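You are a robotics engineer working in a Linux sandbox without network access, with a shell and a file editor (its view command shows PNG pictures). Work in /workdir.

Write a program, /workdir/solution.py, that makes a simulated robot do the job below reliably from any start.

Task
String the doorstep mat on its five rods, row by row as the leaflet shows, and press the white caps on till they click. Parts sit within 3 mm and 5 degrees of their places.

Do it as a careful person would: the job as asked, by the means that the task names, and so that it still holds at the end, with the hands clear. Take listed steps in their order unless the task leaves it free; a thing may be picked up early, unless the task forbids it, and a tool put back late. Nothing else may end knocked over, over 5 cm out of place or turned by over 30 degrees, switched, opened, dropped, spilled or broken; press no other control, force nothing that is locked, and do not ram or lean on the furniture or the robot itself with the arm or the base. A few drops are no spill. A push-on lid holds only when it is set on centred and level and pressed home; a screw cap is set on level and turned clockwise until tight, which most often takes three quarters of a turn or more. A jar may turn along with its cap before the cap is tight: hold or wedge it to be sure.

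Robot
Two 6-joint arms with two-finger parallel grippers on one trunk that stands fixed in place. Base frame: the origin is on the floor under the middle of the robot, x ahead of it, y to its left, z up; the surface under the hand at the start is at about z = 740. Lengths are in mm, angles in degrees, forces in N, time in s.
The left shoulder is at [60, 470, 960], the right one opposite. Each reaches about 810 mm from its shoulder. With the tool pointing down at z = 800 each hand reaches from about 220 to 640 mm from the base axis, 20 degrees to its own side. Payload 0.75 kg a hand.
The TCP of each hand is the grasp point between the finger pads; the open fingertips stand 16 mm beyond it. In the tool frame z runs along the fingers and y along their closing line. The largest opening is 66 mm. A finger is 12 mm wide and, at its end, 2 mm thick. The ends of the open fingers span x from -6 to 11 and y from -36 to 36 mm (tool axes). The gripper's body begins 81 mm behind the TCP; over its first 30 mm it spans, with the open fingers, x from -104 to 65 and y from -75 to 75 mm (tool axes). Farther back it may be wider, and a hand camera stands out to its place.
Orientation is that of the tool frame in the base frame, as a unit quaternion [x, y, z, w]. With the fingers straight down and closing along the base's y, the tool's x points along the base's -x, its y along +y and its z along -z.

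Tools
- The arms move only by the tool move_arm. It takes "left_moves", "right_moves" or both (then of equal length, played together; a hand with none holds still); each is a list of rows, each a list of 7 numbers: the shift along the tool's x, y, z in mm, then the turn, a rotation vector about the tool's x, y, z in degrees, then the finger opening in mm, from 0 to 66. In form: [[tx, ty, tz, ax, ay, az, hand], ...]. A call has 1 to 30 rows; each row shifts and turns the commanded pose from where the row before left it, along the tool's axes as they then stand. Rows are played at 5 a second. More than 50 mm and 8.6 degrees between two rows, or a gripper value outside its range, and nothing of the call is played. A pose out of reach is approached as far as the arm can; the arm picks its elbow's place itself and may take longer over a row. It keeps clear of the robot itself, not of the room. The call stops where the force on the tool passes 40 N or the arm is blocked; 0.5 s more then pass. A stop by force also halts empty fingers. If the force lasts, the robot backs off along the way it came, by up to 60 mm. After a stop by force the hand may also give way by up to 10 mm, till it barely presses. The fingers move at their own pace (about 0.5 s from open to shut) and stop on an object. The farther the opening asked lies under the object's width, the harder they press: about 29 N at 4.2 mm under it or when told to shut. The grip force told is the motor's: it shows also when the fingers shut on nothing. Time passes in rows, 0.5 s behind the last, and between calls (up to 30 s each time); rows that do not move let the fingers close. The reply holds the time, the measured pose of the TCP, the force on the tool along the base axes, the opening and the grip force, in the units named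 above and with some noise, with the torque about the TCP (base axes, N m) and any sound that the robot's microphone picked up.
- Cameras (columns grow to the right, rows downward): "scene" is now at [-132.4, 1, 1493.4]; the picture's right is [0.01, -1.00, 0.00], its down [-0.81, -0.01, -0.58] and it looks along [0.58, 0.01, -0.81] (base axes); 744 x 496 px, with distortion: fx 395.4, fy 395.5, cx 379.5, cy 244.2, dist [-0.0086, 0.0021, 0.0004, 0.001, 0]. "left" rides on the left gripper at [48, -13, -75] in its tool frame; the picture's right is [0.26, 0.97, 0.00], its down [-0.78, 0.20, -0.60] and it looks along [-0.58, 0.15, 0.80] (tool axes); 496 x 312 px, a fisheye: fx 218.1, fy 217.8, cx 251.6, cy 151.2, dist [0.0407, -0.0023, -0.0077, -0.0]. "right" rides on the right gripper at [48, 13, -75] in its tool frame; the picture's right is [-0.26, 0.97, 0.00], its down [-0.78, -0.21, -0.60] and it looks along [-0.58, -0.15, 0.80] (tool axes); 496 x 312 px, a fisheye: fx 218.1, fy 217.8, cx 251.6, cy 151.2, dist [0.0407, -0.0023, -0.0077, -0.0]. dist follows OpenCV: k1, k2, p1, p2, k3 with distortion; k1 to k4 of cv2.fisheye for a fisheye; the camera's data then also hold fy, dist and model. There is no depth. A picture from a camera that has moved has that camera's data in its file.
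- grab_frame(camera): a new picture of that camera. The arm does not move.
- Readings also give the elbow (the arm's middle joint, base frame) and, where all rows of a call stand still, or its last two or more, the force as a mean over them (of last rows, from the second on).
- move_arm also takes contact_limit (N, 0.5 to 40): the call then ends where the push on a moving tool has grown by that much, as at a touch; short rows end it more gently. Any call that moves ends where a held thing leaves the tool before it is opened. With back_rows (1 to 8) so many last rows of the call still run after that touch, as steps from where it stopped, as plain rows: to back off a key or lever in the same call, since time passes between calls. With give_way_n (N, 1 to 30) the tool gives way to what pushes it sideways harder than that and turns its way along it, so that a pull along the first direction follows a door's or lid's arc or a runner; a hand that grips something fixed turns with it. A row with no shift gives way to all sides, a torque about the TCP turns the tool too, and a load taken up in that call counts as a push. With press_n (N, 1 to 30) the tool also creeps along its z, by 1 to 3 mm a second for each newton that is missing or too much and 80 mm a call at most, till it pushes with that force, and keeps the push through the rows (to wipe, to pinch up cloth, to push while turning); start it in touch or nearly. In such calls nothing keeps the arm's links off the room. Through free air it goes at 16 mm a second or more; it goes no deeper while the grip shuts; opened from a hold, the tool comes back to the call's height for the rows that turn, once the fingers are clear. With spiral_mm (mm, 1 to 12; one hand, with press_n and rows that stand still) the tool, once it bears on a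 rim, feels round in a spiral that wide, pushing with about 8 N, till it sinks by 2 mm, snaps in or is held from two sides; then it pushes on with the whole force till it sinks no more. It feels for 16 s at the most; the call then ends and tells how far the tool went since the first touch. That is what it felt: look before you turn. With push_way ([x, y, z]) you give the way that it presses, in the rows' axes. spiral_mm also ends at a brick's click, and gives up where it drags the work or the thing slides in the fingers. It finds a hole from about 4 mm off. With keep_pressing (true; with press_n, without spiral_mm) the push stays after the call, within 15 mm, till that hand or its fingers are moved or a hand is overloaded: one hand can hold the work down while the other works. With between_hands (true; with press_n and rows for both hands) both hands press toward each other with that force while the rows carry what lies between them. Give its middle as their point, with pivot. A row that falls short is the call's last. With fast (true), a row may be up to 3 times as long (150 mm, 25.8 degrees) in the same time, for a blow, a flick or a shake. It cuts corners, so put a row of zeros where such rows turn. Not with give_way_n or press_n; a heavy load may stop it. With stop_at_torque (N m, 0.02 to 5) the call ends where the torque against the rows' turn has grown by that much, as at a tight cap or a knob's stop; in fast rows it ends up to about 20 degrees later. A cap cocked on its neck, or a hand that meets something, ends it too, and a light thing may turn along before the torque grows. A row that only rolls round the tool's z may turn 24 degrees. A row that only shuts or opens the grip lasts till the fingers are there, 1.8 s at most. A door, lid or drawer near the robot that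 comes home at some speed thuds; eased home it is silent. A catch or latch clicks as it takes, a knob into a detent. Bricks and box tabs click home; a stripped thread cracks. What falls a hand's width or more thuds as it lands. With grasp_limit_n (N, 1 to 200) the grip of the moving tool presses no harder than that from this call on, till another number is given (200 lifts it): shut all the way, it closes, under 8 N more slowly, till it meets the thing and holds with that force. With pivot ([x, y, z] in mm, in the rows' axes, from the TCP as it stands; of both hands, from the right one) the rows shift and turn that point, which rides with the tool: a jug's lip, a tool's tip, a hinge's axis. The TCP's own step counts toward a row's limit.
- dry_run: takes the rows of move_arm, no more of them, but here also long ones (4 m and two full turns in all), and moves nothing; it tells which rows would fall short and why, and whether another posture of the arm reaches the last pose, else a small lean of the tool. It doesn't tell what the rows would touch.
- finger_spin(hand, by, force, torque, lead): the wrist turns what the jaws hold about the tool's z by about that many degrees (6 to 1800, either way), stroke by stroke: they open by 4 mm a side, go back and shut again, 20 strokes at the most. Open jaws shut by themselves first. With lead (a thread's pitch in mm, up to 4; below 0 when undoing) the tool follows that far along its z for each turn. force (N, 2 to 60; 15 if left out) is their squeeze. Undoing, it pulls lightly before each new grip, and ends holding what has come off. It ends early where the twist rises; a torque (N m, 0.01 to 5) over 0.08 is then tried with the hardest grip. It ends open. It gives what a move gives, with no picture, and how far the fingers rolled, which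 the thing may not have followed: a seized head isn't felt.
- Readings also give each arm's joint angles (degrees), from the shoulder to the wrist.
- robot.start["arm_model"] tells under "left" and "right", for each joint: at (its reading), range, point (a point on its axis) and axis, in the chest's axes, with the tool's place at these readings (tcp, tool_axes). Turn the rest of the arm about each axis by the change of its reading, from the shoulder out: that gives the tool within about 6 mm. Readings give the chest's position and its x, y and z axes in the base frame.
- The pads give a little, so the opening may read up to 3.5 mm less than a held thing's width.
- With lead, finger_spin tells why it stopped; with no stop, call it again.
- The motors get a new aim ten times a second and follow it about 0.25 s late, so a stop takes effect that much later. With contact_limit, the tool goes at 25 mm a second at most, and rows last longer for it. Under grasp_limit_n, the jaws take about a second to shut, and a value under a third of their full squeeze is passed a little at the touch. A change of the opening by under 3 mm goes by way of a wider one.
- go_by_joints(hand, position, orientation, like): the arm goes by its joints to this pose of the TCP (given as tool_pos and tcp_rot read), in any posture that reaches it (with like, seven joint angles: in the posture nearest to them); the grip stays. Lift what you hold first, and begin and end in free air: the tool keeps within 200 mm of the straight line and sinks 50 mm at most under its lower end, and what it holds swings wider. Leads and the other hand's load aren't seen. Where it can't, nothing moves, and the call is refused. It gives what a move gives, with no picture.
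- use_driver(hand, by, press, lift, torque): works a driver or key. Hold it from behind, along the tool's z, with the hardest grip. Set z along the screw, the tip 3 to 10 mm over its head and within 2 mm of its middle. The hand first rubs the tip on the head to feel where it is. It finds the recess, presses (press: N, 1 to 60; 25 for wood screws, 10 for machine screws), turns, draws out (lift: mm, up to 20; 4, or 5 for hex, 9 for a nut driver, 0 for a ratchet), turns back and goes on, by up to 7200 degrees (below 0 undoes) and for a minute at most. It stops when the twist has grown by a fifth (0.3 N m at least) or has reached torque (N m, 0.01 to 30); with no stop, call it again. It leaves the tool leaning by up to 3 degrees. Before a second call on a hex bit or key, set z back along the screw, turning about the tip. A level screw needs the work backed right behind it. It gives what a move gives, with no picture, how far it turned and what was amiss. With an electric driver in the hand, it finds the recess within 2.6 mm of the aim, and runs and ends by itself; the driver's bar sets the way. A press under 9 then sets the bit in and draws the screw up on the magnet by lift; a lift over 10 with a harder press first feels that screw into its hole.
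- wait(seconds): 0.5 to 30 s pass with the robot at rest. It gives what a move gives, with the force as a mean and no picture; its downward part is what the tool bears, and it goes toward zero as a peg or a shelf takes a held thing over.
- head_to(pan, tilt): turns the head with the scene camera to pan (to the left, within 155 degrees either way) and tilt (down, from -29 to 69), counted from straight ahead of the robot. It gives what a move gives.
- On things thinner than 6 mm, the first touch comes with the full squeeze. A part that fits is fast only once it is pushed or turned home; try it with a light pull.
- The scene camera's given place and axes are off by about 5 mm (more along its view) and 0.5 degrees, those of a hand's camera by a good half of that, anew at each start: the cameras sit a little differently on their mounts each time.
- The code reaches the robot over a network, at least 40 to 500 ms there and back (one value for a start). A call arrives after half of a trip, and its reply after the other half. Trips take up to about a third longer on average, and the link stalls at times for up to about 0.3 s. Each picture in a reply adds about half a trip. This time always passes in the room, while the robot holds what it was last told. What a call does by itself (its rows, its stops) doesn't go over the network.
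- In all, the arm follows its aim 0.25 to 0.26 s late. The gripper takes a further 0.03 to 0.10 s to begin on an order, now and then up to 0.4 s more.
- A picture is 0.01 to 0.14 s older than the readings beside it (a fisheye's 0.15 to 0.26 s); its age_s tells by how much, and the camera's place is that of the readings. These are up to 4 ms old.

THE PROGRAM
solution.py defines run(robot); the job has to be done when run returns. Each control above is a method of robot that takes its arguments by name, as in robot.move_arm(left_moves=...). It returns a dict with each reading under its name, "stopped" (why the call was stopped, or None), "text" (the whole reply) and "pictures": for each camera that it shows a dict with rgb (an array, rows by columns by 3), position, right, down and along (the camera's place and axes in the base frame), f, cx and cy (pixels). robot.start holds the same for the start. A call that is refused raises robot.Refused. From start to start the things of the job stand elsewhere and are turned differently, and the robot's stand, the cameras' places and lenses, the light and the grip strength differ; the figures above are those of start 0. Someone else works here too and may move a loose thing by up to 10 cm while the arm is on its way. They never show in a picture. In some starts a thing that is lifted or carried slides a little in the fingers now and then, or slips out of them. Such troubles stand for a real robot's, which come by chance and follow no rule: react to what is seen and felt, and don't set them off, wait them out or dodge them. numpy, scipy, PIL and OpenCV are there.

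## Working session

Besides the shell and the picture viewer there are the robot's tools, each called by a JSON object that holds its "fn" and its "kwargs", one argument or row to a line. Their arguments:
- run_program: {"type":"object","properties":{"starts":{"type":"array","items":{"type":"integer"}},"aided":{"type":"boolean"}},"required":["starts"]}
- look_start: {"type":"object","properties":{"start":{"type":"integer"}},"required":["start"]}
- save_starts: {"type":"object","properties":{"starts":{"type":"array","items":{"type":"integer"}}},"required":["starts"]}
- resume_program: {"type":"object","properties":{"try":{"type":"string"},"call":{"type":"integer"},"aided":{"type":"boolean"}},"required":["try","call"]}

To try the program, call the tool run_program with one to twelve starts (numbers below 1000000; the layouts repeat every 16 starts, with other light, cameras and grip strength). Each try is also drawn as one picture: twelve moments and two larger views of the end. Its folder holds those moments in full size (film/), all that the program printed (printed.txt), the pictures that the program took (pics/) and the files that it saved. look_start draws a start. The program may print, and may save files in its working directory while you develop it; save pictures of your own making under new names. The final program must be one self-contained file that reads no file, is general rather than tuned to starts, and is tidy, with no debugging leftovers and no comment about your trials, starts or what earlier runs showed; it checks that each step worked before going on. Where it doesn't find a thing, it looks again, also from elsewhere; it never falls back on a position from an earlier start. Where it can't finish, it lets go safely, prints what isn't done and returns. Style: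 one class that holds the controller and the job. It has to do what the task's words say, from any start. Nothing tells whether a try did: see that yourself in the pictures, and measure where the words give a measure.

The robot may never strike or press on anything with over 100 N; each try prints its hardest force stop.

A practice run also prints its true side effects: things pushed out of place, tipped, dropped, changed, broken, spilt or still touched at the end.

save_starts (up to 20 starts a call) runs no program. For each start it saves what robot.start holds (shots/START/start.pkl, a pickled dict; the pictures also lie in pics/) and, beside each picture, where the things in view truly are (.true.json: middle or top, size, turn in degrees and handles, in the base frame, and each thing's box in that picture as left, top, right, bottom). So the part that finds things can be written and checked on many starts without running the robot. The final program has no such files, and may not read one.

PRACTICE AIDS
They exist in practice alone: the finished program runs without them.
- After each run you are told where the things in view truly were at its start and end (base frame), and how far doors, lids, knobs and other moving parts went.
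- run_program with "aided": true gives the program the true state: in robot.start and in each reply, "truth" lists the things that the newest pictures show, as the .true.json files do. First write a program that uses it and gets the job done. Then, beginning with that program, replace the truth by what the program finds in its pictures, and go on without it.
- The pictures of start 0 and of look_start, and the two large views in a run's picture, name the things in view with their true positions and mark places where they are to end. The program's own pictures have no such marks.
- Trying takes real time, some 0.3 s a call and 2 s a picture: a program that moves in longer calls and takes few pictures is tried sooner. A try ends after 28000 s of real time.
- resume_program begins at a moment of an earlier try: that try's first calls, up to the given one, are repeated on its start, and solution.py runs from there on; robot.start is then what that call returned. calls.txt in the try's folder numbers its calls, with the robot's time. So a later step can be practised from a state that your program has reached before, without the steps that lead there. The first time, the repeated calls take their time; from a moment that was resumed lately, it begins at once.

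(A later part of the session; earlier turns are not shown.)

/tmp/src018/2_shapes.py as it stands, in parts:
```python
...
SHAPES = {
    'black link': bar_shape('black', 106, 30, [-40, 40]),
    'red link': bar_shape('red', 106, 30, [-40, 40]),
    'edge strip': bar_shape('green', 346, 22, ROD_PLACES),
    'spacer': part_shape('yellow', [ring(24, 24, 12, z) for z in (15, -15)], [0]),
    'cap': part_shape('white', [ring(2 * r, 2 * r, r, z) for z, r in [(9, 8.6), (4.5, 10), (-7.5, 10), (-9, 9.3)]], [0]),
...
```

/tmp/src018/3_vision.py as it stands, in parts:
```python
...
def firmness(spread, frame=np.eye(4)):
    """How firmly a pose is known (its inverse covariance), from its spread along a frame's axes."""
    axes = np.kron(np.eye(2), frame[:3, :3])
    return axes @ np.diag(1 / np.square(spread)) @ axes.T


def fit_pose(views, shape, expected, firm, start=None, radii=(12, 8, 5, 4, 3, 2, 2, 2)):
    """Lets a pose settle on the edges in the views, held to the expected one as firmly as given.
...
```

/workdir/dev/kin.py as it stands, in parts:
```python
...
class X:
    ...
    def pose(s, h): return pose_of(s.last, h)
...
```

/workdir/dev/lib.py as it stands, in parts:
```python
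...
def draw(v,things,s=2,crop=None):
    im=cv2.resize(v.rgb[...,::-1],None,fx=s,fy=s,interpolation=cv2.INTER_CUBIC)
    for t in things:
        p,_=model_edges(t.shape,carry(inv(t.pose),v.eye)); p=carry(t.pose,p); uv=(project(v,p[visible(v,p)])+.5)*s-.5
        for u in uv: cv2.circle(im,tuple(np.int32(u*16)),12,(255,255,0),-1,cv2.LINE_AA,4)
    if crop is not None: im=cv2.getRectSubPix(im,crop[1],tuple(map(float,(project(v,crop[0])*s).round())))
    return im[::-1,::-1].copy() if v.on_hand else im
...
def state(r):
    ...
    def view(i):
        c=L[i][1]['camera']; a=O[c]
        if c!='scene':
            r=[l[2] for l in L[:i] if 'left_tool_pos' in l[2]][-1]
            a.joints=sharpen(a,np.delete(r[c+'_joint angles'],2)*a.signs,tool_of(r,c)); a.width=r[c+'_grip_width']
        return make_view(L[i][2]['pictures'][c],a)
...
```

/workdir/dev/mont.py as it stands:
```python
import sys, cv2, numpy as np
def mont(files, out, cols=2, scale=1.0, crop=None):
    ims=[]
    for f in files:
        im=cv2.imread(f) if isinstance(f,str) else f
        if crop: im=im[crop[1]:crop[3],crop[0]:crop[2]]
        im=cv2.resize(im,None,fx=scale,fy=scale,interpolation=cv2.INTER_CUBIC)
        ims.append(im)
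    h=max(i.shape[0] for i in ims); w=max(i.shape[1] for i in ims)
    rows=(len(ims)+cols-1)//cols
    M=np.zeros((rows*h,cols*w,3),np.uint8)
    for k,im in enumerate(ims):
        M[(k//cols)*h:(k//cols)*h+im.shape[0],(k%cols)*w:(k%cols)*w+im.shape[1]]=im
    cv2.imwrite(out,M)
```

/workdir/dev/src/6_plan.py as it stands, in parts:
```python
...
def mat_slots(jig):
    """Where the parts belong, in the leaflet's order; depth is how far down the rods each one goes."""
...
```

```bash
cd /workdir/dev; cat > t.py <<'E'
import glob,re,numpy as np,collections
R=collections.defaultdict(list)
for f in sorted(glob.glob('/workdir/runs/01[689]*/log.txt')):
    L=open(f).read().splitlines()
    for l in L:
        w=l.split()
        if len(w)<2: continue
        A=[[float(x) for x in a.split()] for a in re.findall(r'\[(.*?)\]',l)] if w[1] in('inspect','near','held','sits','changes') else None
        if w[1]=='PLAN': k=w[3]
        if w[1]=='inspect': R['inspect',w[2],len(A[2])].append(np.mean(A[2]))
        if w[1]=='near': R['near',k].append(min(A[1]))
        if w[1]=='sits':
            q=float(w[-2])+float(w[-1])/2; R['sits',w[2],q>.75].append(q)
            if q>.75: R['sitsoff',w[2]].append(np.linalg.norm(A[0]))
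        if w[1]=='jig': R['parts',].append(int(w[-1]))
for k in sorted(R,key=str): print(k,len(R[k]),np.percentile(R[k],[0,5,25,50,95,100]).round(2))
E
python t.py; awk '$1>=1610 && $1<=1655' ../runs/019_start89/log.txt | grep -E "PLAN|SETB|inspect|found" | cut -c1-130;  awk '$1>=1190 && $1<=1240' ../runs/019_start95/log.txt | grep -E "PLAN|SETB|inspect|found|near|grip|INJ" | cut -c1-130
```

```text
('inspect', 'black', 1) 109 [0.41 0.65 0.73 0.77 0.86 0.88]
('inspect', 'black', 2) 24 [0.58 0.59 0.73 0.76 0.82 0.82]
('inspect', 'cap', 1) 145 [0.16 0.43 0.6  0.66 0.74 0.79]
('inspect', 'cap', 2) 41 [0.15 0.29 0.44 0.55 0.68 0.72]
('inspect', 'cap', 3) 16 [0.12 0.14 0.29 0.41 0.53 0.57]
('inspect', 'edge', 1) 26 [0.73 0.74 0.76 0.77 0.84 0.9 ]
('inspect', 'edge', 2) 3 [0.78 0.78 0.78 0.79 0.79 0.8 ]
('inspect', 'red', 1) 100 [0.2  0.7  0.74 0.77 0.86 0.88]
('inspect', 'red', 2) 17 [0.74 0.74 0.76 0.78 0.83 0.84]
('inspect', 'spacer', 1) 106 [0.17 0.66 0.73 0.77 0.84 0.87]
('inspect', 'spacer', 2) 10 [0.19 0.26 0.56 0.74 0.85 0.86]
('inspect', 'spacer', 3) 2 [0.3  0.3  0.34 0.38 0.45 0.46]
('near', 'black') 216 [0.42 0.67 0.71 0.74 0.84 0.87]
('near', 'cap') 269 [0.23 0.45 0.59 0.67 0.74 0.77]
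('near', 'edge') 52 [0.6  0.65 0.71 0.74 0.81 0.87]
('near', 'red') 198 [0.65 0.7  0.73 0.76 0.83 0.87]
('near', 'spacer') 208 [0.46 0.61 0.72 0.77 0.83 0.87]
('parts',) 18 [15.   17.55 18.   18.   18.   18.  ]
('sits', 'black', False) 124 [0.18 0.21 0.25 0.27 0.38 0.46]
('sits', 'black', True) 71 [0.96 1.04 1.08 1.1  1.2  1.23]
('sits', 'cap', False) 151 [0.32 0.36 0.4  0.44 0.6  0.63]
('sits', 'cap', True) 105 [0.79 0.92 0.95 0.98 1.03 1.07]
('sits', 'edge', False) 26 [0.31 0.31 0.36 0.38 0.42 0.44]
('sits', 'edge', True) 17 [1.18 1.2  1.22 1.23 1.27 1.27]
('sits', 'red', False) 100 [0.23 0.29 0.35 0.41 0.48 0.51]
('sits', 'red', True) 70 [1.06 1.13 1.18 1.21 1.26 1.28]
('sits', 'spacer', False) 106 [0.17 0.19 0.22 0.24 0.34 0.34]
('sits', 'spacer', True) 70 [1.   1.03 1.09 1.14 1.21 1.25]
('sitsoff', 'black') 71 [0.07 0.12 0.27 0.59 1.17 1.36]
('sitsoff', 'cap') 105 [0.04 0.08 0.16 0.3  0.95 2.09]
('sitsoff', 'edge') 17 [0.19 0.39 0.85 1.05 1.57 1.59]
('sitsoff', 'red') 70 [0.08 0.15 0.35 0.6  1.46 2.2 ]
('sitsoff', 'spacer') 70 [0.08 0.12 0.21 0.34 0.79 0.94]
1616 SETBACK injected
1648 SETBACK no cap is in sight and in reach
1191   near [-0.6 -0.1 1.0 0.0 -0.0 0.3] [0.68]
1196   near [-0.8 0.1 1.4 0.1 -0.0 0.8] [0.69 0.75]
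1198   gripped 18.90 20.00
1202 INJECT drop cap
1203 SETBACK injected
1205   found cap [275.9 441.6 749.0] 0.07 scene
1207   inspect cap [285.4 434.0 750.0] [9.5 -7.6 1.0] up -0.00 [0.61] 0.35
1209   inspect cap [286.3 438.2 750.9] [10.4 -3.5 1.9] up -0.18 [0.75 0.47] 0.31
1209 PLAN 6 cap [286.3 438.2 750.9] left 12.48 rest [14.3 0.0 -5.1] lean 14 10 depth 0 t 1863
1213   near [-2.8 0.9 -1.2 0.0 -0.0 -0.0] [0.41]
1217   near [-2.7 2.0 -1.2 -0.0 -0.0 0.1] [0.43 0.31]
1218   gripped 0.00 20.00
1219 SETBACK the fingers did not close on the cap
1222   found cap [278.2 -618.4 749.0] 0.07 scene
1224   inspect cap [272.8 -614.8 750.0] [-5.4 3.6 1.0] up 0.00 [0.34] 0.93
1226   inspect cap [271.5 -624.9 749.0] [-6.6 -6.4 0.0] up 1.00 [0.12 0.17] 0.84
1228   inspect cap [271.3 -620.4 749.0] [-6.9 -1.9 0.0] up 1.00 [0.10 0.16 0.09] 0.89
1228 SETBACK the cap is not where it was seen
1231   found cap [276.8 444.5 749.0] 0.07 scene
1233   inspect cap [285.3 432.4 750.3] [8.5 -12.1 1.3] up -0.05 [0.64] 0.36
1235   inspect cap [285.9 439.4 752.0] [9.0 -5.0 2.9] up 0.45 [0.26 0.31] 0.33
1237   inspect cap [285.8 442.1 750.0] [9.0 -2.4 1.0] up 0.00 [0.37 0.18 0.36] 0.35
1237 SETBACK the cap is not where it was seen
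```

```bash
cd /workdir/dev; export OMP_NUM_THREADS=1; grep -E "sits cap (left|right)" ../runs/019*/log.txt | cut -c13-100; awk '$1>=1615' ../runs/019_start89/log.txt | grep -E "sits|INJ"; c=$(awk '$1>=1615' ../runs/019_start89/log.txt | grep -E "sits cap (left|right)" | head -1 | cut -d' ' -f1); cat > t.py <<E
from lib import *
S=state('019_start89'); v=S.view($c); slot=mat_slots(S.jig)[-1]
ims=[draw(v,[slot],3,(slot.pose[:3,3],(400,312)))]
for radii in ((4,3,2,2),(8,5,4,3,2,2)):
    f=fit_pose([v],slot.shape,slot.pose,firmness([1,1,2,.5,.5,.5]),radii=radii); print(f.pose[:3,3]-slot.pose[:3,3],f.scores)
S=state('019_start95'); v=S.view(1207); th=[Record(shape=SHAPES[k],pose=p) for i,k,p in S.keep if i==1207]; ims.append(draw(v,th,3,(th[0].pose[:3,3],(400,312))))
mont(ims,'/workdir/view/m0.png',cols=2)
E
python t.py
```

```text
start87/log.txt:920   sits cap left [0.25 -0.11 0.84] 0.69 0.50
start87/log.txt:1080   sits cap left [0.25 -0.22 0.36] 0.72 0.50
start87/log.txt:1206   sits cap right [0.4 0.3 1.4] 0.69 0.50
start89/log.txt:960   sits cap left [0.12 0.30 0.28] 0.71 0.50
start89/log.txt:1621   sits cap right [0.4 0.2 1.6] 0.34 0.50
start89/log.txt:1652   sits cap right [0.5 0.7 1.9] 0.54 0.50
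start92/log.txt:922   sits cap left [0.22 -0.12 0.59] 0.72 0.50
start92/log.txt:1073   sits cap left [0.21 0.31 0.21] 0.74 0.50
start92/log.txt:1204   sits cap right [0.4 0.1 1.1] 0.69 0.50
start95/log.txt:977   sits cap left [0.15 -0.28 0.36] 0.70 0.50
start95/log.txt:1109   sits cap right [0.12 0.31 0.11] 0.73 0.50
1615 INJECT unclicked 9.94
1619   sits cap scene [0.17 0.15 0.69] 0.67 0.50
1621   sits cap right [0.4 0.2 1.6] 0.34 0.50
1650   sits cap scene [0.19 0.14 0.75] 0.67 0.50
1652   sits cap right [0.5 0.7 1.9] 0.54 0.50
1669   sits cap scene [-0.02 0.13 -0.23] 0.69 0.50
[0.39 0.22 1.57] [np.float64(0.3389288807876308)]
[0.41 0.26 1.59] [np.float64(0.337290737820124)]
```

View /workdir/view/m0.png

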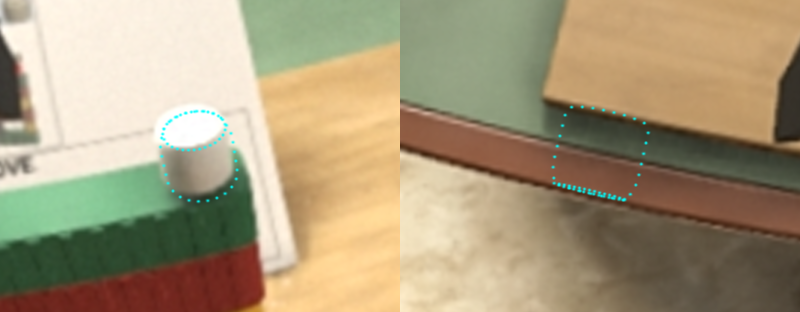

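```bash
cd /workdir/dev; wc -l src/*.py; cat src/7_job.py
```

```text
  155 src/1_head.py
  100 src/2_shapes.py
  228 src/3_vision.py
  257 src/4_find.py
   77 src/5_space.py
  187 src/6_plan.py
  580 src/7_job.py
 1584 total
# ---------------------------------------------------------------- the job

# How far a joint's command leads its reading while it turns forward and while it turns backward.
LEAD_FORWARD = np.array([0.07, 0.5, 0.2, 0.1, 0.1, 0.1])
LEAD_BACKWARD = np.array([-0.07, -1.8, -0.2, -0.1, -0.1, -0.1])

# Poses of the left hand as x, y, z, yaw and lean; the right hand's are their mirror images.
PARK = (250, 520, 1050, 0, 0)
TOUR = [(350, 300, 980, -20, -20), (410, 240, 920, -50, -20), (370, 360, 880, -30, -10), (380, 220, 880, -30, -10),
        (280, 130, 930, 20, 0), (380, 150, 900, 70, 10), (400, 300, 900, 40, -15), (430, 130, 930, -10, 0),
        (390, 110, 880, -140, -20), (360, 260, 890, -90, 10), (420, 400, 920, -90, 30), (400, 530, 890, -130, 0),
        (430, 450, 920, -160, 15), (380, 300, 1000, -60, 15), (420, 150, 970, -30, 20), (480, 110, 990, -55, 30),
        (556, 180, 990, -90, 35), (520, 40, 990, -75, 40)]

# Where a part is tried on its rods, one after the other: along the gap between the fingers and across it.
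PROBES = [(0, 0), (0, 0), (2, 0.5), (-2, -0.5), (0, 2), (0, -2), (4, 0), (-4, 0), (2.5, -2), (-2.5, 2)]


class Setback(Exception):
    """A step did not work."""


class MatJob:
    """Controls the robot and strings the mat."""

    def __init__(self, robot):
        self.robot = robot
        self.head = Record(name='scene', error=np.zeros(6), spread=HEAD_SPREAD)
        self.arms = [Record(name=name, side=side, shoulder=shift(60, 470 * side, 960), error=NO_ERROR, spread=ARM_SPREAD,
                            signs=np.array([-side, 1, 1, -side, 1, -side]), lead=np.zeros(6), opening=66,
                            part=None, way=None, hold=None, load=np.zeros((0, 3)))
                     for name, side in (('left', 1), ('right', -1))]
        self.note(robot.start)
        for arm in self.arms:
            arm.mount = inv(arm.read_tool) @ camera_pose(robot.start['pictures'][arm.name])
        self.jig, self.scene = None, None
        self.loose, self.filled, self.open = [], [], []
        self.false_finds, self.laid_down = [], np.zeros(3)

    # ------------------------------------------------------------ moving

    def note(self, reply):
        """Takes over the readings of a reply."""
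        self.reply = reply
        for arm in self.arms:
            arm.read_tool = shift(*reply[f'{arm.name}_tool_pos'])
            arm.read_tool[:3, :3] = Rotation.from_quat(reply[f'{arm.name}_tcp_rot']).as_matrix()
            arm.joints = sharpen(arm, np.delete(reply[f'{arm.name}_joint angles'], 2) * arm.signs, arm.read_tool)
            arm.width, arm.push = reply[f'{arm.name}_grip_width'], reply[f'{arm.name}_wrist_force'][2]

    def tool(self, arm):
        return arm_frames(arm, arm.joints, arm.error)[-1]

    def follow(self, arm, path, pace=45, rest=0, **options):
        """Moves the arm through these joint readings, at so many mm a row, and rests for some rows."""
        aims, at = [arm.joints + arm.lead], arm.joints
        dev = (arm.name, arm.joints, arm.lead, pace, rest, arm.part is not None, path)  #D
        for joints in path:
            moving = abs(joints - at) > (LEAD_FORWARD - LEAD_BACKWARD) / 8
            lead = np.where(moving, np.where(joints > at, LEAD_FORWARD, LEAD_BACKWARD), arm.lead)
            if lead[1] != arm.lead[1] or (pace > 30 and len(aims) > 1):
                aims.append(at + lead)
            for count in range(1, 200):
                leg = np.linspace(at, joints, count + 1) + lead
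                steps = tool_steps(arm, leg)
                if norm(steps[:, :3], axis=1).max() < pace and norm(steps[:, 3:], axis=1).max() < 7.5:
                    break
            aims += list(leg[1:])
            at, arm.lead = joints, lead
        rows = [[*map(float, step), float(arm.opening)] for step in tool_steps(arm, aims + aims[-1:] * rest)]
        for first in range(0, len(rows), 30):
            self.note(self.robot.move_arm(**{f'{arm.name}_moves': rows[first:first + 30]}, **options))
            stopped = self.reply['stopped']
            if stopped:
                arm.lead = np.zeros(6)
                say('STOP', [line[:300] for line in self.reply['text'].split('\n') if 'row' in line])  #D
            if arm.part and arm.width < 14:
                kind = arm.part.kind
                self.set_hold(arm, None, None)
                raise Setback(f'the {kind} slipped out of the fingers')
            if stopped:
                raise Setback(f'the {arm.name} arm stopped: {stopped}')
        MOVES.append((*dev, arm.lead, arm.joints, arm.push))  #D

    def glide(self, arm, tool, pace=8, **options):
        """Moves the tool along a straight line."""
        start = self.tool(arm)
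        step = step_between(start, tool)
        count = 1 + int(norm(step[:3]) / max(15, pace))
        self.follow(arm, [np.clip(solve_joints(arm, nudge(start, step * (i + 1) / count)), *JOINT_RANGE)
                          for i in range(count)], pace, **options)
        say('    glide', step[:3], 'miss', step_between(tool, self.tool(arm)), 'F', np.array(self.reply[arm.name + '_wrist_force']), 'w', arm.width, 'q3', arm.joints[2])  #D

    def settle(self, arm, tool, tolerance):
        """Moves the tool to a pose and corrects it till it is within the tolerance or touches something."""
        for _ in range(5):
            self.glide(arm, tool, 5)
            miss = step_between(tool, self.tool(arm))
            if arm.push > 10 or norm(miss[:2]) < tolerance and abs(miss[2]) < 2.5 * tolerance:
                break

    def set_fingers(self, arm, opening):
        """Opens or shuts the fingers and waits till they stand still."""
        arm.opening = min(opening, 66)
        for rest in (3, 1, 1, 1):
            before = arm.width
            self.follow(arm, [], rest=rest)
            if min(abs(arm.width - before), abs(arm.width - arm.opening)) < 0.6:
                break

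    def maps(self):
        return height_maps(self.jig, self.loose + self.filled)

    def clear_above(self, arm, tool):
        """The nearest pose above this one in which the hand is free, as far as the arm reaches."""
        rise = np.clip(3 - headroom(self.maps(), arm, solve_joints(arm, tool), arm.opening or arm.width, arm.load)[-1], 0, 250)
        tools = np.array([shift(z=up) @ tool for up in np.linspace(0, rise, 12)])
        return tools[np.isfinite(strain(arm, tools[1:])).cumprod().sum()]

    def lift(self, arm, pace):
        for _ in range(4):
            above = self.clear_above(arm, self.tool(arm))
            if above[2, 3] < self.tool(arm)[2, 3] + 8:
                break
            self.glide(arm, above, pace)

    def travel(self, arm, tool):
        """Lifts the hand clear and takes it through free air to this pose."""
        self.lift(arm, 14)
        path = find_path(self.maps(), arm, solve_joints(arm, tool))
        if path is None:
            raise Setback(f'the {arm.name} arm has no free way')
        self.follow(arm, path, rest=2)
        say('    travel', tool[:3, 3], 'miss', step_between(tool, self.tool(arm)), 'w', arm.width)  #D

    def station(self, arm, x, y, z, yaw, lean):
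        return shift(x, y * arm.side, z) @ pointing(yaw * arm.side, lean)

    # ------------------------------------------------------------ looking

    def look(self, owner):
        return make_view(self.robot.grab_frame(camera=owner.name)['pictures'][owner.name], owner)

    def locate_jig(self):
        for pan, tilt in [(0, 50), (0, 42), (15, 50), (-15, 50), (0, 58)]:
            self.robot.head_to(pan=pan, tilt=tilt)
            self.scene = self.look(self.head)
            self.head.tint = wood_tint([self.scene], level_grid(range(320, 640, 10), range(-300, 300, 10), BOARD_TOP))
            self.jig = find_jig(self.scene)
            if self.jig is not None:
                return
        raise Setback('the rods are not to be seen')

    def calibrate(self):
        """Shows the table to all cameras and works out where arms, rods and parts truly are."""
        for arm in self.arms:
            self.follow(arm, [solve_joints(arm, self.station(arm, *PARK))])
        self.locate_jig()
        self.open = mat_slots(self.jig)
        self.take_stock(self.scene, 0.3)
        views = [self.scene]
        for arm in self.arms:
            own = []
            for stop in TOUR:
                self.follow(arm, [solve_joints(arm, self.station(arm, *stop))], rest=2)
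                own.append(self.look(arm))
            self.follow(arm, [solve_joints(arm, self.station(arm, *PARK))])
            arm.tint = wood_tint(own, carry(self.jig, level_grid(range(-400, 401, 20), range(60, 240, 20), -30)))
            arm.error = rough_errors(arm, own[:8], self.loose)
            views += own
        marks = [part for part in self.loose if inset(BOARD, self.jig, spine(part)).min() > 15 and part.pose[2, 2] > 0.9]
        for part in marks:
            part.expected = rested(part.shape, shift(*part.pose[:3, 3]) @ turn('z', heading(part.pose[:3, 0])), self.jig)
            part.firm = firmness([30, 30, 0.05, 0.05, 0.05, 30])
        jig = Record(shape=JIG, pose=self.jig, expected=self.jig, firm=firmness([30, 30, 0.3, 0.02, 0.02, 30]))
        adjust(views, marks + [jig], [12, 10, 8, 8, 6, 6, 4, 4, 3, 2, 2, 2])
        self.jig = jig.pose
        self.open = mat_slots(self.jig)
        for view in views:
            self.take_stock(view, 0.3)
        say('jig', self.jig[:3, 3], 'parts', len(self.loose))  #D

    def parts_of(self, kind):
        return [part for part in self.loose if part.kind == kind]

    def missing(self, kind):
        return sum(slot.kind == kind for slot in self.open) > len(self.parts_of(kind))

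    def patch(self, part):
        """The logarithm of the colour that the head sees at a part's place."""
        return np.log(sample(self.scene.smooth, project(self.scene, core(part))[None]) + 20).mean((0, 1))

    def forget(self, part):
        self.loose = [other for other in self.loose if other is not part]

    def mat_height(self):
        return max([slot.pose[2, 3] + slot.shape.height / 2 - JIG_TOP for slot in self.filled], default=0)

    def take_stock(self, view, least, kinds=SHAPES):
        """Adds the parts that are missing and that the view shows with at least this score."""
        found = find_parts(view, self.jig, filter(self.missing, kinds), self.mat_height())
        for part in found:
            part.score /= 3 ** sum(norm(part.pose[:2, 3] - place[:2]) < 10 for place in self.false_finds)
        for part in sorted(found, key=lambda part: -part.score):
            if part.score > least and self.missing(part.kind) and all(gap(part, other) > -8 for other in self.loose + self.filled):
                part.patch, part.inspected = self.patch(part), False
                self.loose.append(part)
                say('  found', part.kind, part.pose[:3, 3], part.score, view.owner.name)  #D

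    def park(self, arm):
        if norm(step_between(self.tool(arm), self.station(arm, *PARK))) > 30:
            self.travel(arm, self.station(arm, *PARK))

    def overlook(self):
        """Clears the head's view and takes a picture."""
        for arm in self.arms:
            self.park(arm)
        self.scene = self.look(self.head)

    def survey(self):
        """Forgets the parts whose spots have changed in the head's view."""
        self.overlook()
        say('  changes', np.sort([abs(self.patch(part) - part.patch).max() for part in self.loose] + [0])[-3:])  #D
        self.loose = [part for part in self.loose if abs(self.patch(part) - part.patch).max() < 0.2]

    def look_at(self, arm, point, distances, like):
        """A picture of a point from the free pose that is most like the given one, or None."""
        tools = np.array([shift(*point) @ pointing(yaw, lean) @ shift(z=-distance)
                          for yaw, lean, distance in product(range(0, 360, 15), (-15, 5, 20, 35, 50), distances)])
        costs = strain(arm, tools) + 2 * unlike(tools, like) + norm(tools[:, :3, 3] - point, axis=1) / 30
        maps, arm.opening = self.maps(), 66
        for tool in tools[np.argsort(costs)][:np.isfinite(costs).sum()]:
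            if headroom(maps, arm, solve_joints(arm, tool), arm.opening)[-1] > 0:
                self.park(self.other(arm))
                self.travel(arm, tool)
                return self.look(arm)
        return None

    def nearer_arm(self, point):
        return self.arms[int(point[1] < 0)]

    def search(self, kinds):
        """Looks over the table with the hands' cameras till no part of these kinds is missing."""
        for x, y in [(120, -60), (-120, -60), (0, 130), (-250, 150), (-290, -120), (-450, 40), (-430, 220),
                     (250, 150), (290, -120), (450, 40), (430, 220)]:
            if any(self.missing(kind) for kind in kinds):
                point = carry(self.jig, np.array([x, y, -15]))
                arm = self.nearer_arm(point)
                view = self.look_at(arm, point, (150, 200, 250), pointing(heading(point - arm.shoulder[:3, 3]), -15))
                say('  search', point, view is not None)  #D
                if view:
                    self.take_stock(view, 0.2)

    def inspect(self, part):
        """Measures a part from close by, and from other sides too unless it plainly stands upright."""
        planned, views = part.move.cost < np.inf, []
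        arm = part.move.arm if planned else self.nearer_arm(part.pose[:3, 3])
        like = part.move.take.tool if planned else pointing(0, 0)
        for swing in (0, 80, -80):
            views += filter(None, [self.look_at(arm, part.pose[:3, 3], (70, 110, 160, 210), turn('z', swing) @ like)])
            if not views:
                break
            fit = measure_again(views, part, self.jig, self.mat_height())
            say('  inspect', part.kind, fit.pose[:3, 3], step_between(part.pose, fit.pose)[:3], 'up', fit.pose[2, 2], np.array(fit.scores), fit.share)  #D
            KEEP.append((len(CALLS) - 1, part.kind, fit.pose))  #D
            if fit.share < 0.1 and min(fit.scores) < 0.55:
                break
            if (fit.upright or len(views) > 1) and np.mean(fit.scores) > 0.68 - 0.08 * len(views):
                moved = norm(fit.pose[:2, 3] - part.pose[:2, 3]) > 4
                part.pose, part.inspected = fit.pose, True
                if moved and part.kind == 'edge strip':
                    self.check_ends(part)
                part.patch = self.patch(part)
                return
        self.forget(part)
        self.false_finds.append(part.pose[:3, 3])
        raise Setback(f'the {part.kind} is not where it was seen')

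    def check_ends(self, strip):
        """From close by the strip looks the same one hole farther on; the head sees which is right."""
        self.overlook()
        strip.pose = max((strip.pose @ shift(slide) for slide in (0, -80, 80)),
                         key=lambda pose: np.subtract(*colour_share(self.scene, strip.shape, pose)))

    def measure_held(self, arm):
        """Measures how the part sits in the fingers, and gives its pose. Only the head sees the strip's ends."""
        self.follow(arm, [], rest=1)
        view = self.look(arm)
        more_views = [self.look(self.head)] if arm.part.kind == 'edge strip' else []
        fit = measure_gripped(view, arm.part.shape, arm.hold, *more_views)
        say('  held', step_between(arm.hold, inv(view.tool) @ fit.pose), np.array(fit.scores), 'at', fit.pose[:3, 3])  #D
        KEEP.extend((len(CALLS) - len(fit.seen) + i, arm.part.kind, p) for i, p in enumerate(fit.seen))  #D
        self.set_hold(arm, arm.part, inv(view.tool) @ fit.pose)
        return fit.pose

    def sits(self, slot, view):
        """Whether the view shows the slot's part in its place; a cap stands a little high till it has clicked."""
        fit = fit_pose([view], slot.shape, slot.pose, firmness([1, 1, 2, 0.5, 0.5, 0.5]), radii=(4, 3, 2, 2))
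        share = 0.5 if slot.kind == 'cap' else colour_share(view, slot.shape, fit.pose)[0]
        leeway = 6 if slot.kind == 'cap' and not slot.clicked else 3
        say('  sits', slot.kind, view.owner.name, fit.pose[:3, 3] - slot.pose[:3, 3], fit.scores[0], share)  #D
        return norm(fit.pose[:3, 3] - slot.pose[:3, 3]) < leeway and fit.scores[0] + share / 2 > 0.75

    def is_filled(self, slot):
        """Whether the slot's part is in place; a hand looks too if the head sees what was not expected."""
        filled = self.sits(slot, self.scene)
        if filled != slot.served:
            point = slot.pose[:3, 3]
            view = self.look_at(self.nearer_arm(point), point, (110, 160, 210), pointing(0, 35))
            filled = self.sits(slot, view) if view else filled
        slot.served = False
        return filled

    # ------------------------------------------------------------ handling parts

    def set_hold(self, arm, part, hold):
        """Notes which part the hand holds, and its pose in the tool's frame."""
        arm.part, arm.hold = part, hold
        arm.load = carry(hold, part.shape.skin) if part else np.zeros((0, 3))

    def descend(self, arm, tool, height):
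        """Comes down in stages to this height above a pose, correcting the course at each, or to a touch."""
        for _ in range(12):
            above = self.tool(arm)[2, 3] - tool[2, 3]
            if above < height + 3:
                break
            aside = norm(self.tool(arm)[:2, 3] - tool[:2, 3])
            self.glide(arm, shift(z=max(height, above - (8 if aside > 3 else 30))) @ tool)
            if arm.push > 12:
                break

    def close_in(self, arm, part, tool):
        """Brings the open fingers around a part, looking again above it and when they are there."""
        views, pose = [], part.pose
        self.descend(arm, tool, 30)
        for heights in ((14, 0), (0,)):
            self.follow(arm, [], rest=1)
            views.append(self.look(arm))
            fit = fit_pose(views, part.shape, part.pose, firmness([2, 2, 2, 0.5, 0.5, 2]), pose)
            say('  near', step_between(part.pose, fit.pose), np.array(fit.scores))  #D
            KEEP.append((len(CALLS) - 1, part.kind, fit.pose))  #D
            if min(fit.scores) < 0.3 or norm(step_between(part.pose, fit.pose)) > 8:
                self.forget(part)
                raise Setback(f'the {part.kind} has moved')
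            tool, pose = fit.pose @ inv(pose) @ tool, fit.pose
            for height in heights:
                if norm(step_between(shift(z=height) @ tool, self.tool(arm))[:3]) > 2.5:
                    self.settle(arm, shift(z=height + 0.5) @ tool, 1 + height / 14)
        return tool

    def pick(self, part, move):
        arm, take = move.arm, move.take
        arm.opening = min(take.opening, 66)
        self.travel(arm, self.clear_above(arm, take.tool))
        tool = self.close_in(arm, part, take.tool)
        self.set_fingers(arm, 0)
        self.forget(part)
        say('  gripped', arm.width, move.way.width)  #D
        if not -4 < arm.width - move.way.width < 6:
            self.set_fingers(arm, take.opening)
            raise Setback(f'the fingers did not close on the {part.kind}')
        arm.way = move.way
        self.set_hold(arm, part, shift(*carry(inv(self.tool(arm)), tool[:3, 3]) * [1, 0, 1]) @ inv(move.way.tool))
        self.lift(arm, 10)
        self.measure_held(arm)

    def release(self, arm):
        """Opens the fingers a little; one that lies under the part is drawn out, also if the arm halts once."""
        self.set_hold(arm, None, None)
        with suppress(Setback):
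            self.set_fingers(arm, arm.width + RELEASE)
        back = self.tool(arm) @ shift(z=-45)
        if abs(back[2, 1]) > 0.5:
            try:
                self.glide(arm, back)
            except Setback:
                self.glide(arm, back)

    def stance(self, arm, way, place, maps):
        """The best of a site's options for a grasp, with the hand turning no more than need be."""
        tools, costs, bounds = (column[0] for column in appraise(arm, [way], place))
        detour = 2 * np.minimum(unlike(tools, self.tool(arm)), 0.5)
        return best_stance(maps, arm, way, place, tools, costs + detour, bounds + detour)

    def approach(self, arm, slot):
        """Brings the part just over its rods, measuring it again there; gives the stance taken."""
        for _ in range(3):
            stance = self.stance(arm, Record(tool=inv(arm.hold), width=arm.width), rod_site(slot, SNUG - 1), self.maps())
            if stance.cost == np.inf:
                break
            step = step_between(self.tool(arm), stance.tool)
            if norm(step[:2]) > 10 or norm(step[3:]) > 5 or step[2] > -7:
                self.travel(arm, self.clear_above(arm, stance.tool))
            self.descend(arm, stance.tool, 13)
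            self.measure_held(arm)
            if norm(step_between(stance.tool, stance.pose @ inv(arm.hold))) < 5:
                stance.tool = stance.pose @ inv(arm.hold)
                return stance
        raise Setback(f'the {slot.kind} sits badly in the fingers')

    def set_down(self, arm, stance):
        tool = shift(z=max(0, (stance.pose - stance.tool @ arm.hold)[2, 3])) @ stance.tool
        self.travel(arm, self.clear_above(arm, tool))
        self.descend(arm, tool, 6)
        self.descend(arm, tool, -1)
        self.glide(arm, shift(z=-4.5) @ tool, 5)
        self.laid_down = stance.pose[:3, 3]
        self.release(arm)

    def put_away(self, arm):
        """Lays the held part on the board wherever that can be done."""
        shape, maps = arm.part.shape, self.maps()
        stances = [self.stance(arm, arm.way, rest_site(shape, spot.pose, self.jig), maps)
                   for roll in (0, 90) for spot in free_spots(shape, self.jig, self.loose, roll)]
        stances = [stance for stance in stances if stance.cost < np.inf]
        if not stances:
            raise Setback(f'there is no room to lay the {arm.part.kind} down')
        self.set_down(arm, min(stances, key=lambda stance: stance.cost - 8 * abs(stance.pose[2, 2])))

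    def press(self, arm, tool, is_cap):
        """Creeps down through a pose till it meets resistance or is deep enough; tells whether a cap clicked."""
        depth = tool[2, 3] - self.tool(arm)[2, 3]
        for _ in range(20):
            self.glide(arm, shift(z=-depth - 4) @ tool if depth < 4 else shift(z=-4) @ self.tool(arm), 5)
            depth = tool[2, 3] - self.tool(arm)[2, 3]
            say('   depth', depth, 'snap' in self.reply['text'])  #D
            if 'snap' in self.reply['text']:
                return True
            if arm.push > (28 if is_cap and depth > 6 else 8) or depth > (18 if is_cap else 12):
                break
        return False

    def feed(self, arm, tool, slot):
        """Lowers the part over the rods' tips, a cap till it clicks; tells whether it went on."""
        slot.clicked = self.press(arm, tool, slot.kind == 'cap')
        if slot.kind == 'cap':
            return slot.clicked
        mouths = np.outer(slot.shape.holes, X) - slot.shape.height / 2 * Z
        pose = inv(slot.pose) @ self.measure_held(arm)
        misses = [carry(pose @ twin, mouths) - mouths - slot.depth * Z for twin in twins(slot.shape)]
        return abs(pose[2, 2]) > 0.98 and any(abs(miss[:, :2]).max() < 5 and -25 < miss[:, 2].max() < -6 for miss in misses)

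    def string(self, arm, slot):
        """Sets the held part on its rods, feeling round if it misses, and takes it down as far as the hand can."""
        for probe in PROBES:
            stance = self.approach(arm, slot)
            tool = shift(*carry(turn('z', heading(np.cross(Z, stance.tool[:3, 1] + stance.tool[:3, 0] / 10))), np.r_[probe, 0])) @ stance.tool
            say('  probe', probe, stance.cost, float(stance.depth))  #D
            tool = shift(*OFFSET(self, probe)) @ tool  #D
            self.settle(arm, shift(z=6) @ tool, 1.5)
            if self.feed(arm, tool, slot):
                self.descend(arm, shift(z=-stance.depth) @ stance.tool, 3)
                slot.served = True
                self.release(arm)
                return
            self.glide(arm, shift(z=20) @ tool)
        raise Setback(f'the {slot.kind} does not go on')

    def press_cap(self, slot):
        """Presses with the shut fingers on a cap that sits on its rod but was not heard to click."""
        place, maps = rod_site(slot), self.maps()
        ways = [Record(tool=shift(z=9) @ pointing(0, lean) @ shift(-7, 0, -16), width=0) for lean in (15, 30, 45)]
        stance, arm = min(((best_stance(maps, arm, way, place, *ends), arm) for arm in self.arms
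                           for way, *ends in zip(ways, *appraise(arm, ways, place))), key=lambda pair: pair[0].cost)
        if stance.cost == np.inf:
            raise Setback('the cap is out of reach')
        for other in self.arms:
            self.park(other)
        self.set_fingers(arm, 0)
        self.travel(arm, self.clear_above(arm, stance.tool))
        self.settle(arm, stance.tool, 1.5)
        if not self.press(arm, stance.tool, True) and arm.push < 15:
            raise Setback('the cap was not pressed home')
        slot.clicked = slot.served = True

    # ------------------------------------------------------------ the course of the work

    def choose(self, slot):
        """The part to move next and how to plan for it.

        First comes the part just laid ready, then those that the growing mat would shut in, and
        if none can be gripped, whatever lies close beside them.
        """
        self.take_stock(self.scene, 0.2)
        if not self.parts_of(slot.kind):
            self.take_stock(self.scene, 0.06, [slot.kind])
        if not self.parts_of(slot.kind):
            self.false_finds = []
            self.search([slot.kind])
        behind = Record(shape=SHAPES['edge strip'], pose=self.jig @ shift(y=-30))
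        parts = sorted(self.parts_of(slot.kind),
                       key=lambda part: (norm(part.pose[:3, 3] - self.laid_down) > 30, gap(part, behind)))
        for part in parts:
            if self.plan(part, slot).cost < np.inf:
                return part, slot
        for part in parts:
            if not part.inspected:
                return part, slot
            for other in sorted(self.loose, key=lambda other: gap(part, other)):
                if other is not part and gap(part, other) < 70 and self.plan(other, None).cost < np.inf:
                    return other, None
        raise Setback(f'no {slot.kind} is in sight and in reach')

    def plan(self, part, slot):
        """The part's next move toward the slot, or without one, out of the way."""
        others = [other for other in self.loose + self.filled if other is not part]
        part.move = plan_move(self.arms, self.jig, part, slot, others) if slot else plan_removal(self.arms, self.jig, part, others)
        return part.move

    def advance(self, slot):
        """Looks how things stand and takes the next step toward filling the slot."""
        for arm in self.arms:
            if arm.part:
                self.put_away(arm)
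        self.survey()
        if self.is_filled(slot):
            if slot.kind == 'cap' and not slot.clicked:
                self.press_cap(slot)
            else:
                self.filled.append(self.open.pop(0))
            return
        part, goal = self.choose(slot)
        self.inspect(part)
        move = self.plan(part, goal)
        if move.cost == np.inf:
            raise Setback(f'the {part.kind} cannot be gripped as it lies')
        say('PLAN', slot.row, part.kind, part.pose[:3, 3], move.arm.name, move.cost, move.target.purpose, move.way.tool[:3, 3], 'lean', int(np.degrees(np.arccos(-move.take.tool[2, 2]))), int(np.degrees(np.arccos(-move.give.tool[2, 2]))), 'depth', int(move.give.depth), 't', int(self.reply['t']))  #D
        self.park(self.other(move.arm))
        self.pick(part, move)
        if move.target.purpose == 'rods':
            self.string(move.arm, slot)
        else:
            self.set_down(move.arm, move.give)

    def other(self, arm):
        return self.arms[arm is self.arms[0]]

    def work(self):
        """Fills the slots in their order; gives the reason if it has to stop short."""
        self.calibrate()
        self.search(SHAPES)
        reason = 'too many steps'
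        while self.open and self.open[0].steps < 16:
            self.open[0].steps += 1
            try:
                self.advance(self.open[0])
            except (Setback, self.robot.Refused) as setback:
                reason = setback
                say('SETBACK', setback)  #D
        if self.open:
            raise Setback(reason)

    def let_go(self, arm):
        """Leaves nothing in the hand and takes it clear of the work."""
        try:
            if arm.part:
                self.put_away(arm)
            self.park(arm)
        except (Setback, self.robot.Refused):
            sink = headroom(self.maps(), arm, arm.joints, arm.width, arm.load)[0]
            with suppress(Setback, self.robot.Refused):
                if arm.part:
                    self.descend(arm, shift(z=-sink) @ self.tool(arm), 0)
            with suppress(Setback, self.robot.Refused):
                self.release(arm)
                self.follow(arm, [arm.joints - [0, 20, 0, 0, 0, 0]], 20)

    def run(self):
        try:
            self.work()
        except (Setback, self.robot.Refused) as setback:
            undone = ', '.join(f'{slot.kind} of row {slot.row}' for slot in self.open) or 'the whole mat'
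            print(f'Not done: {undone} ({setback}).')
        if self.jig is not None:
            for arm in self.arms:
                self.let_go(arm)


def run(robot):
    MatJob(robot).run()
```

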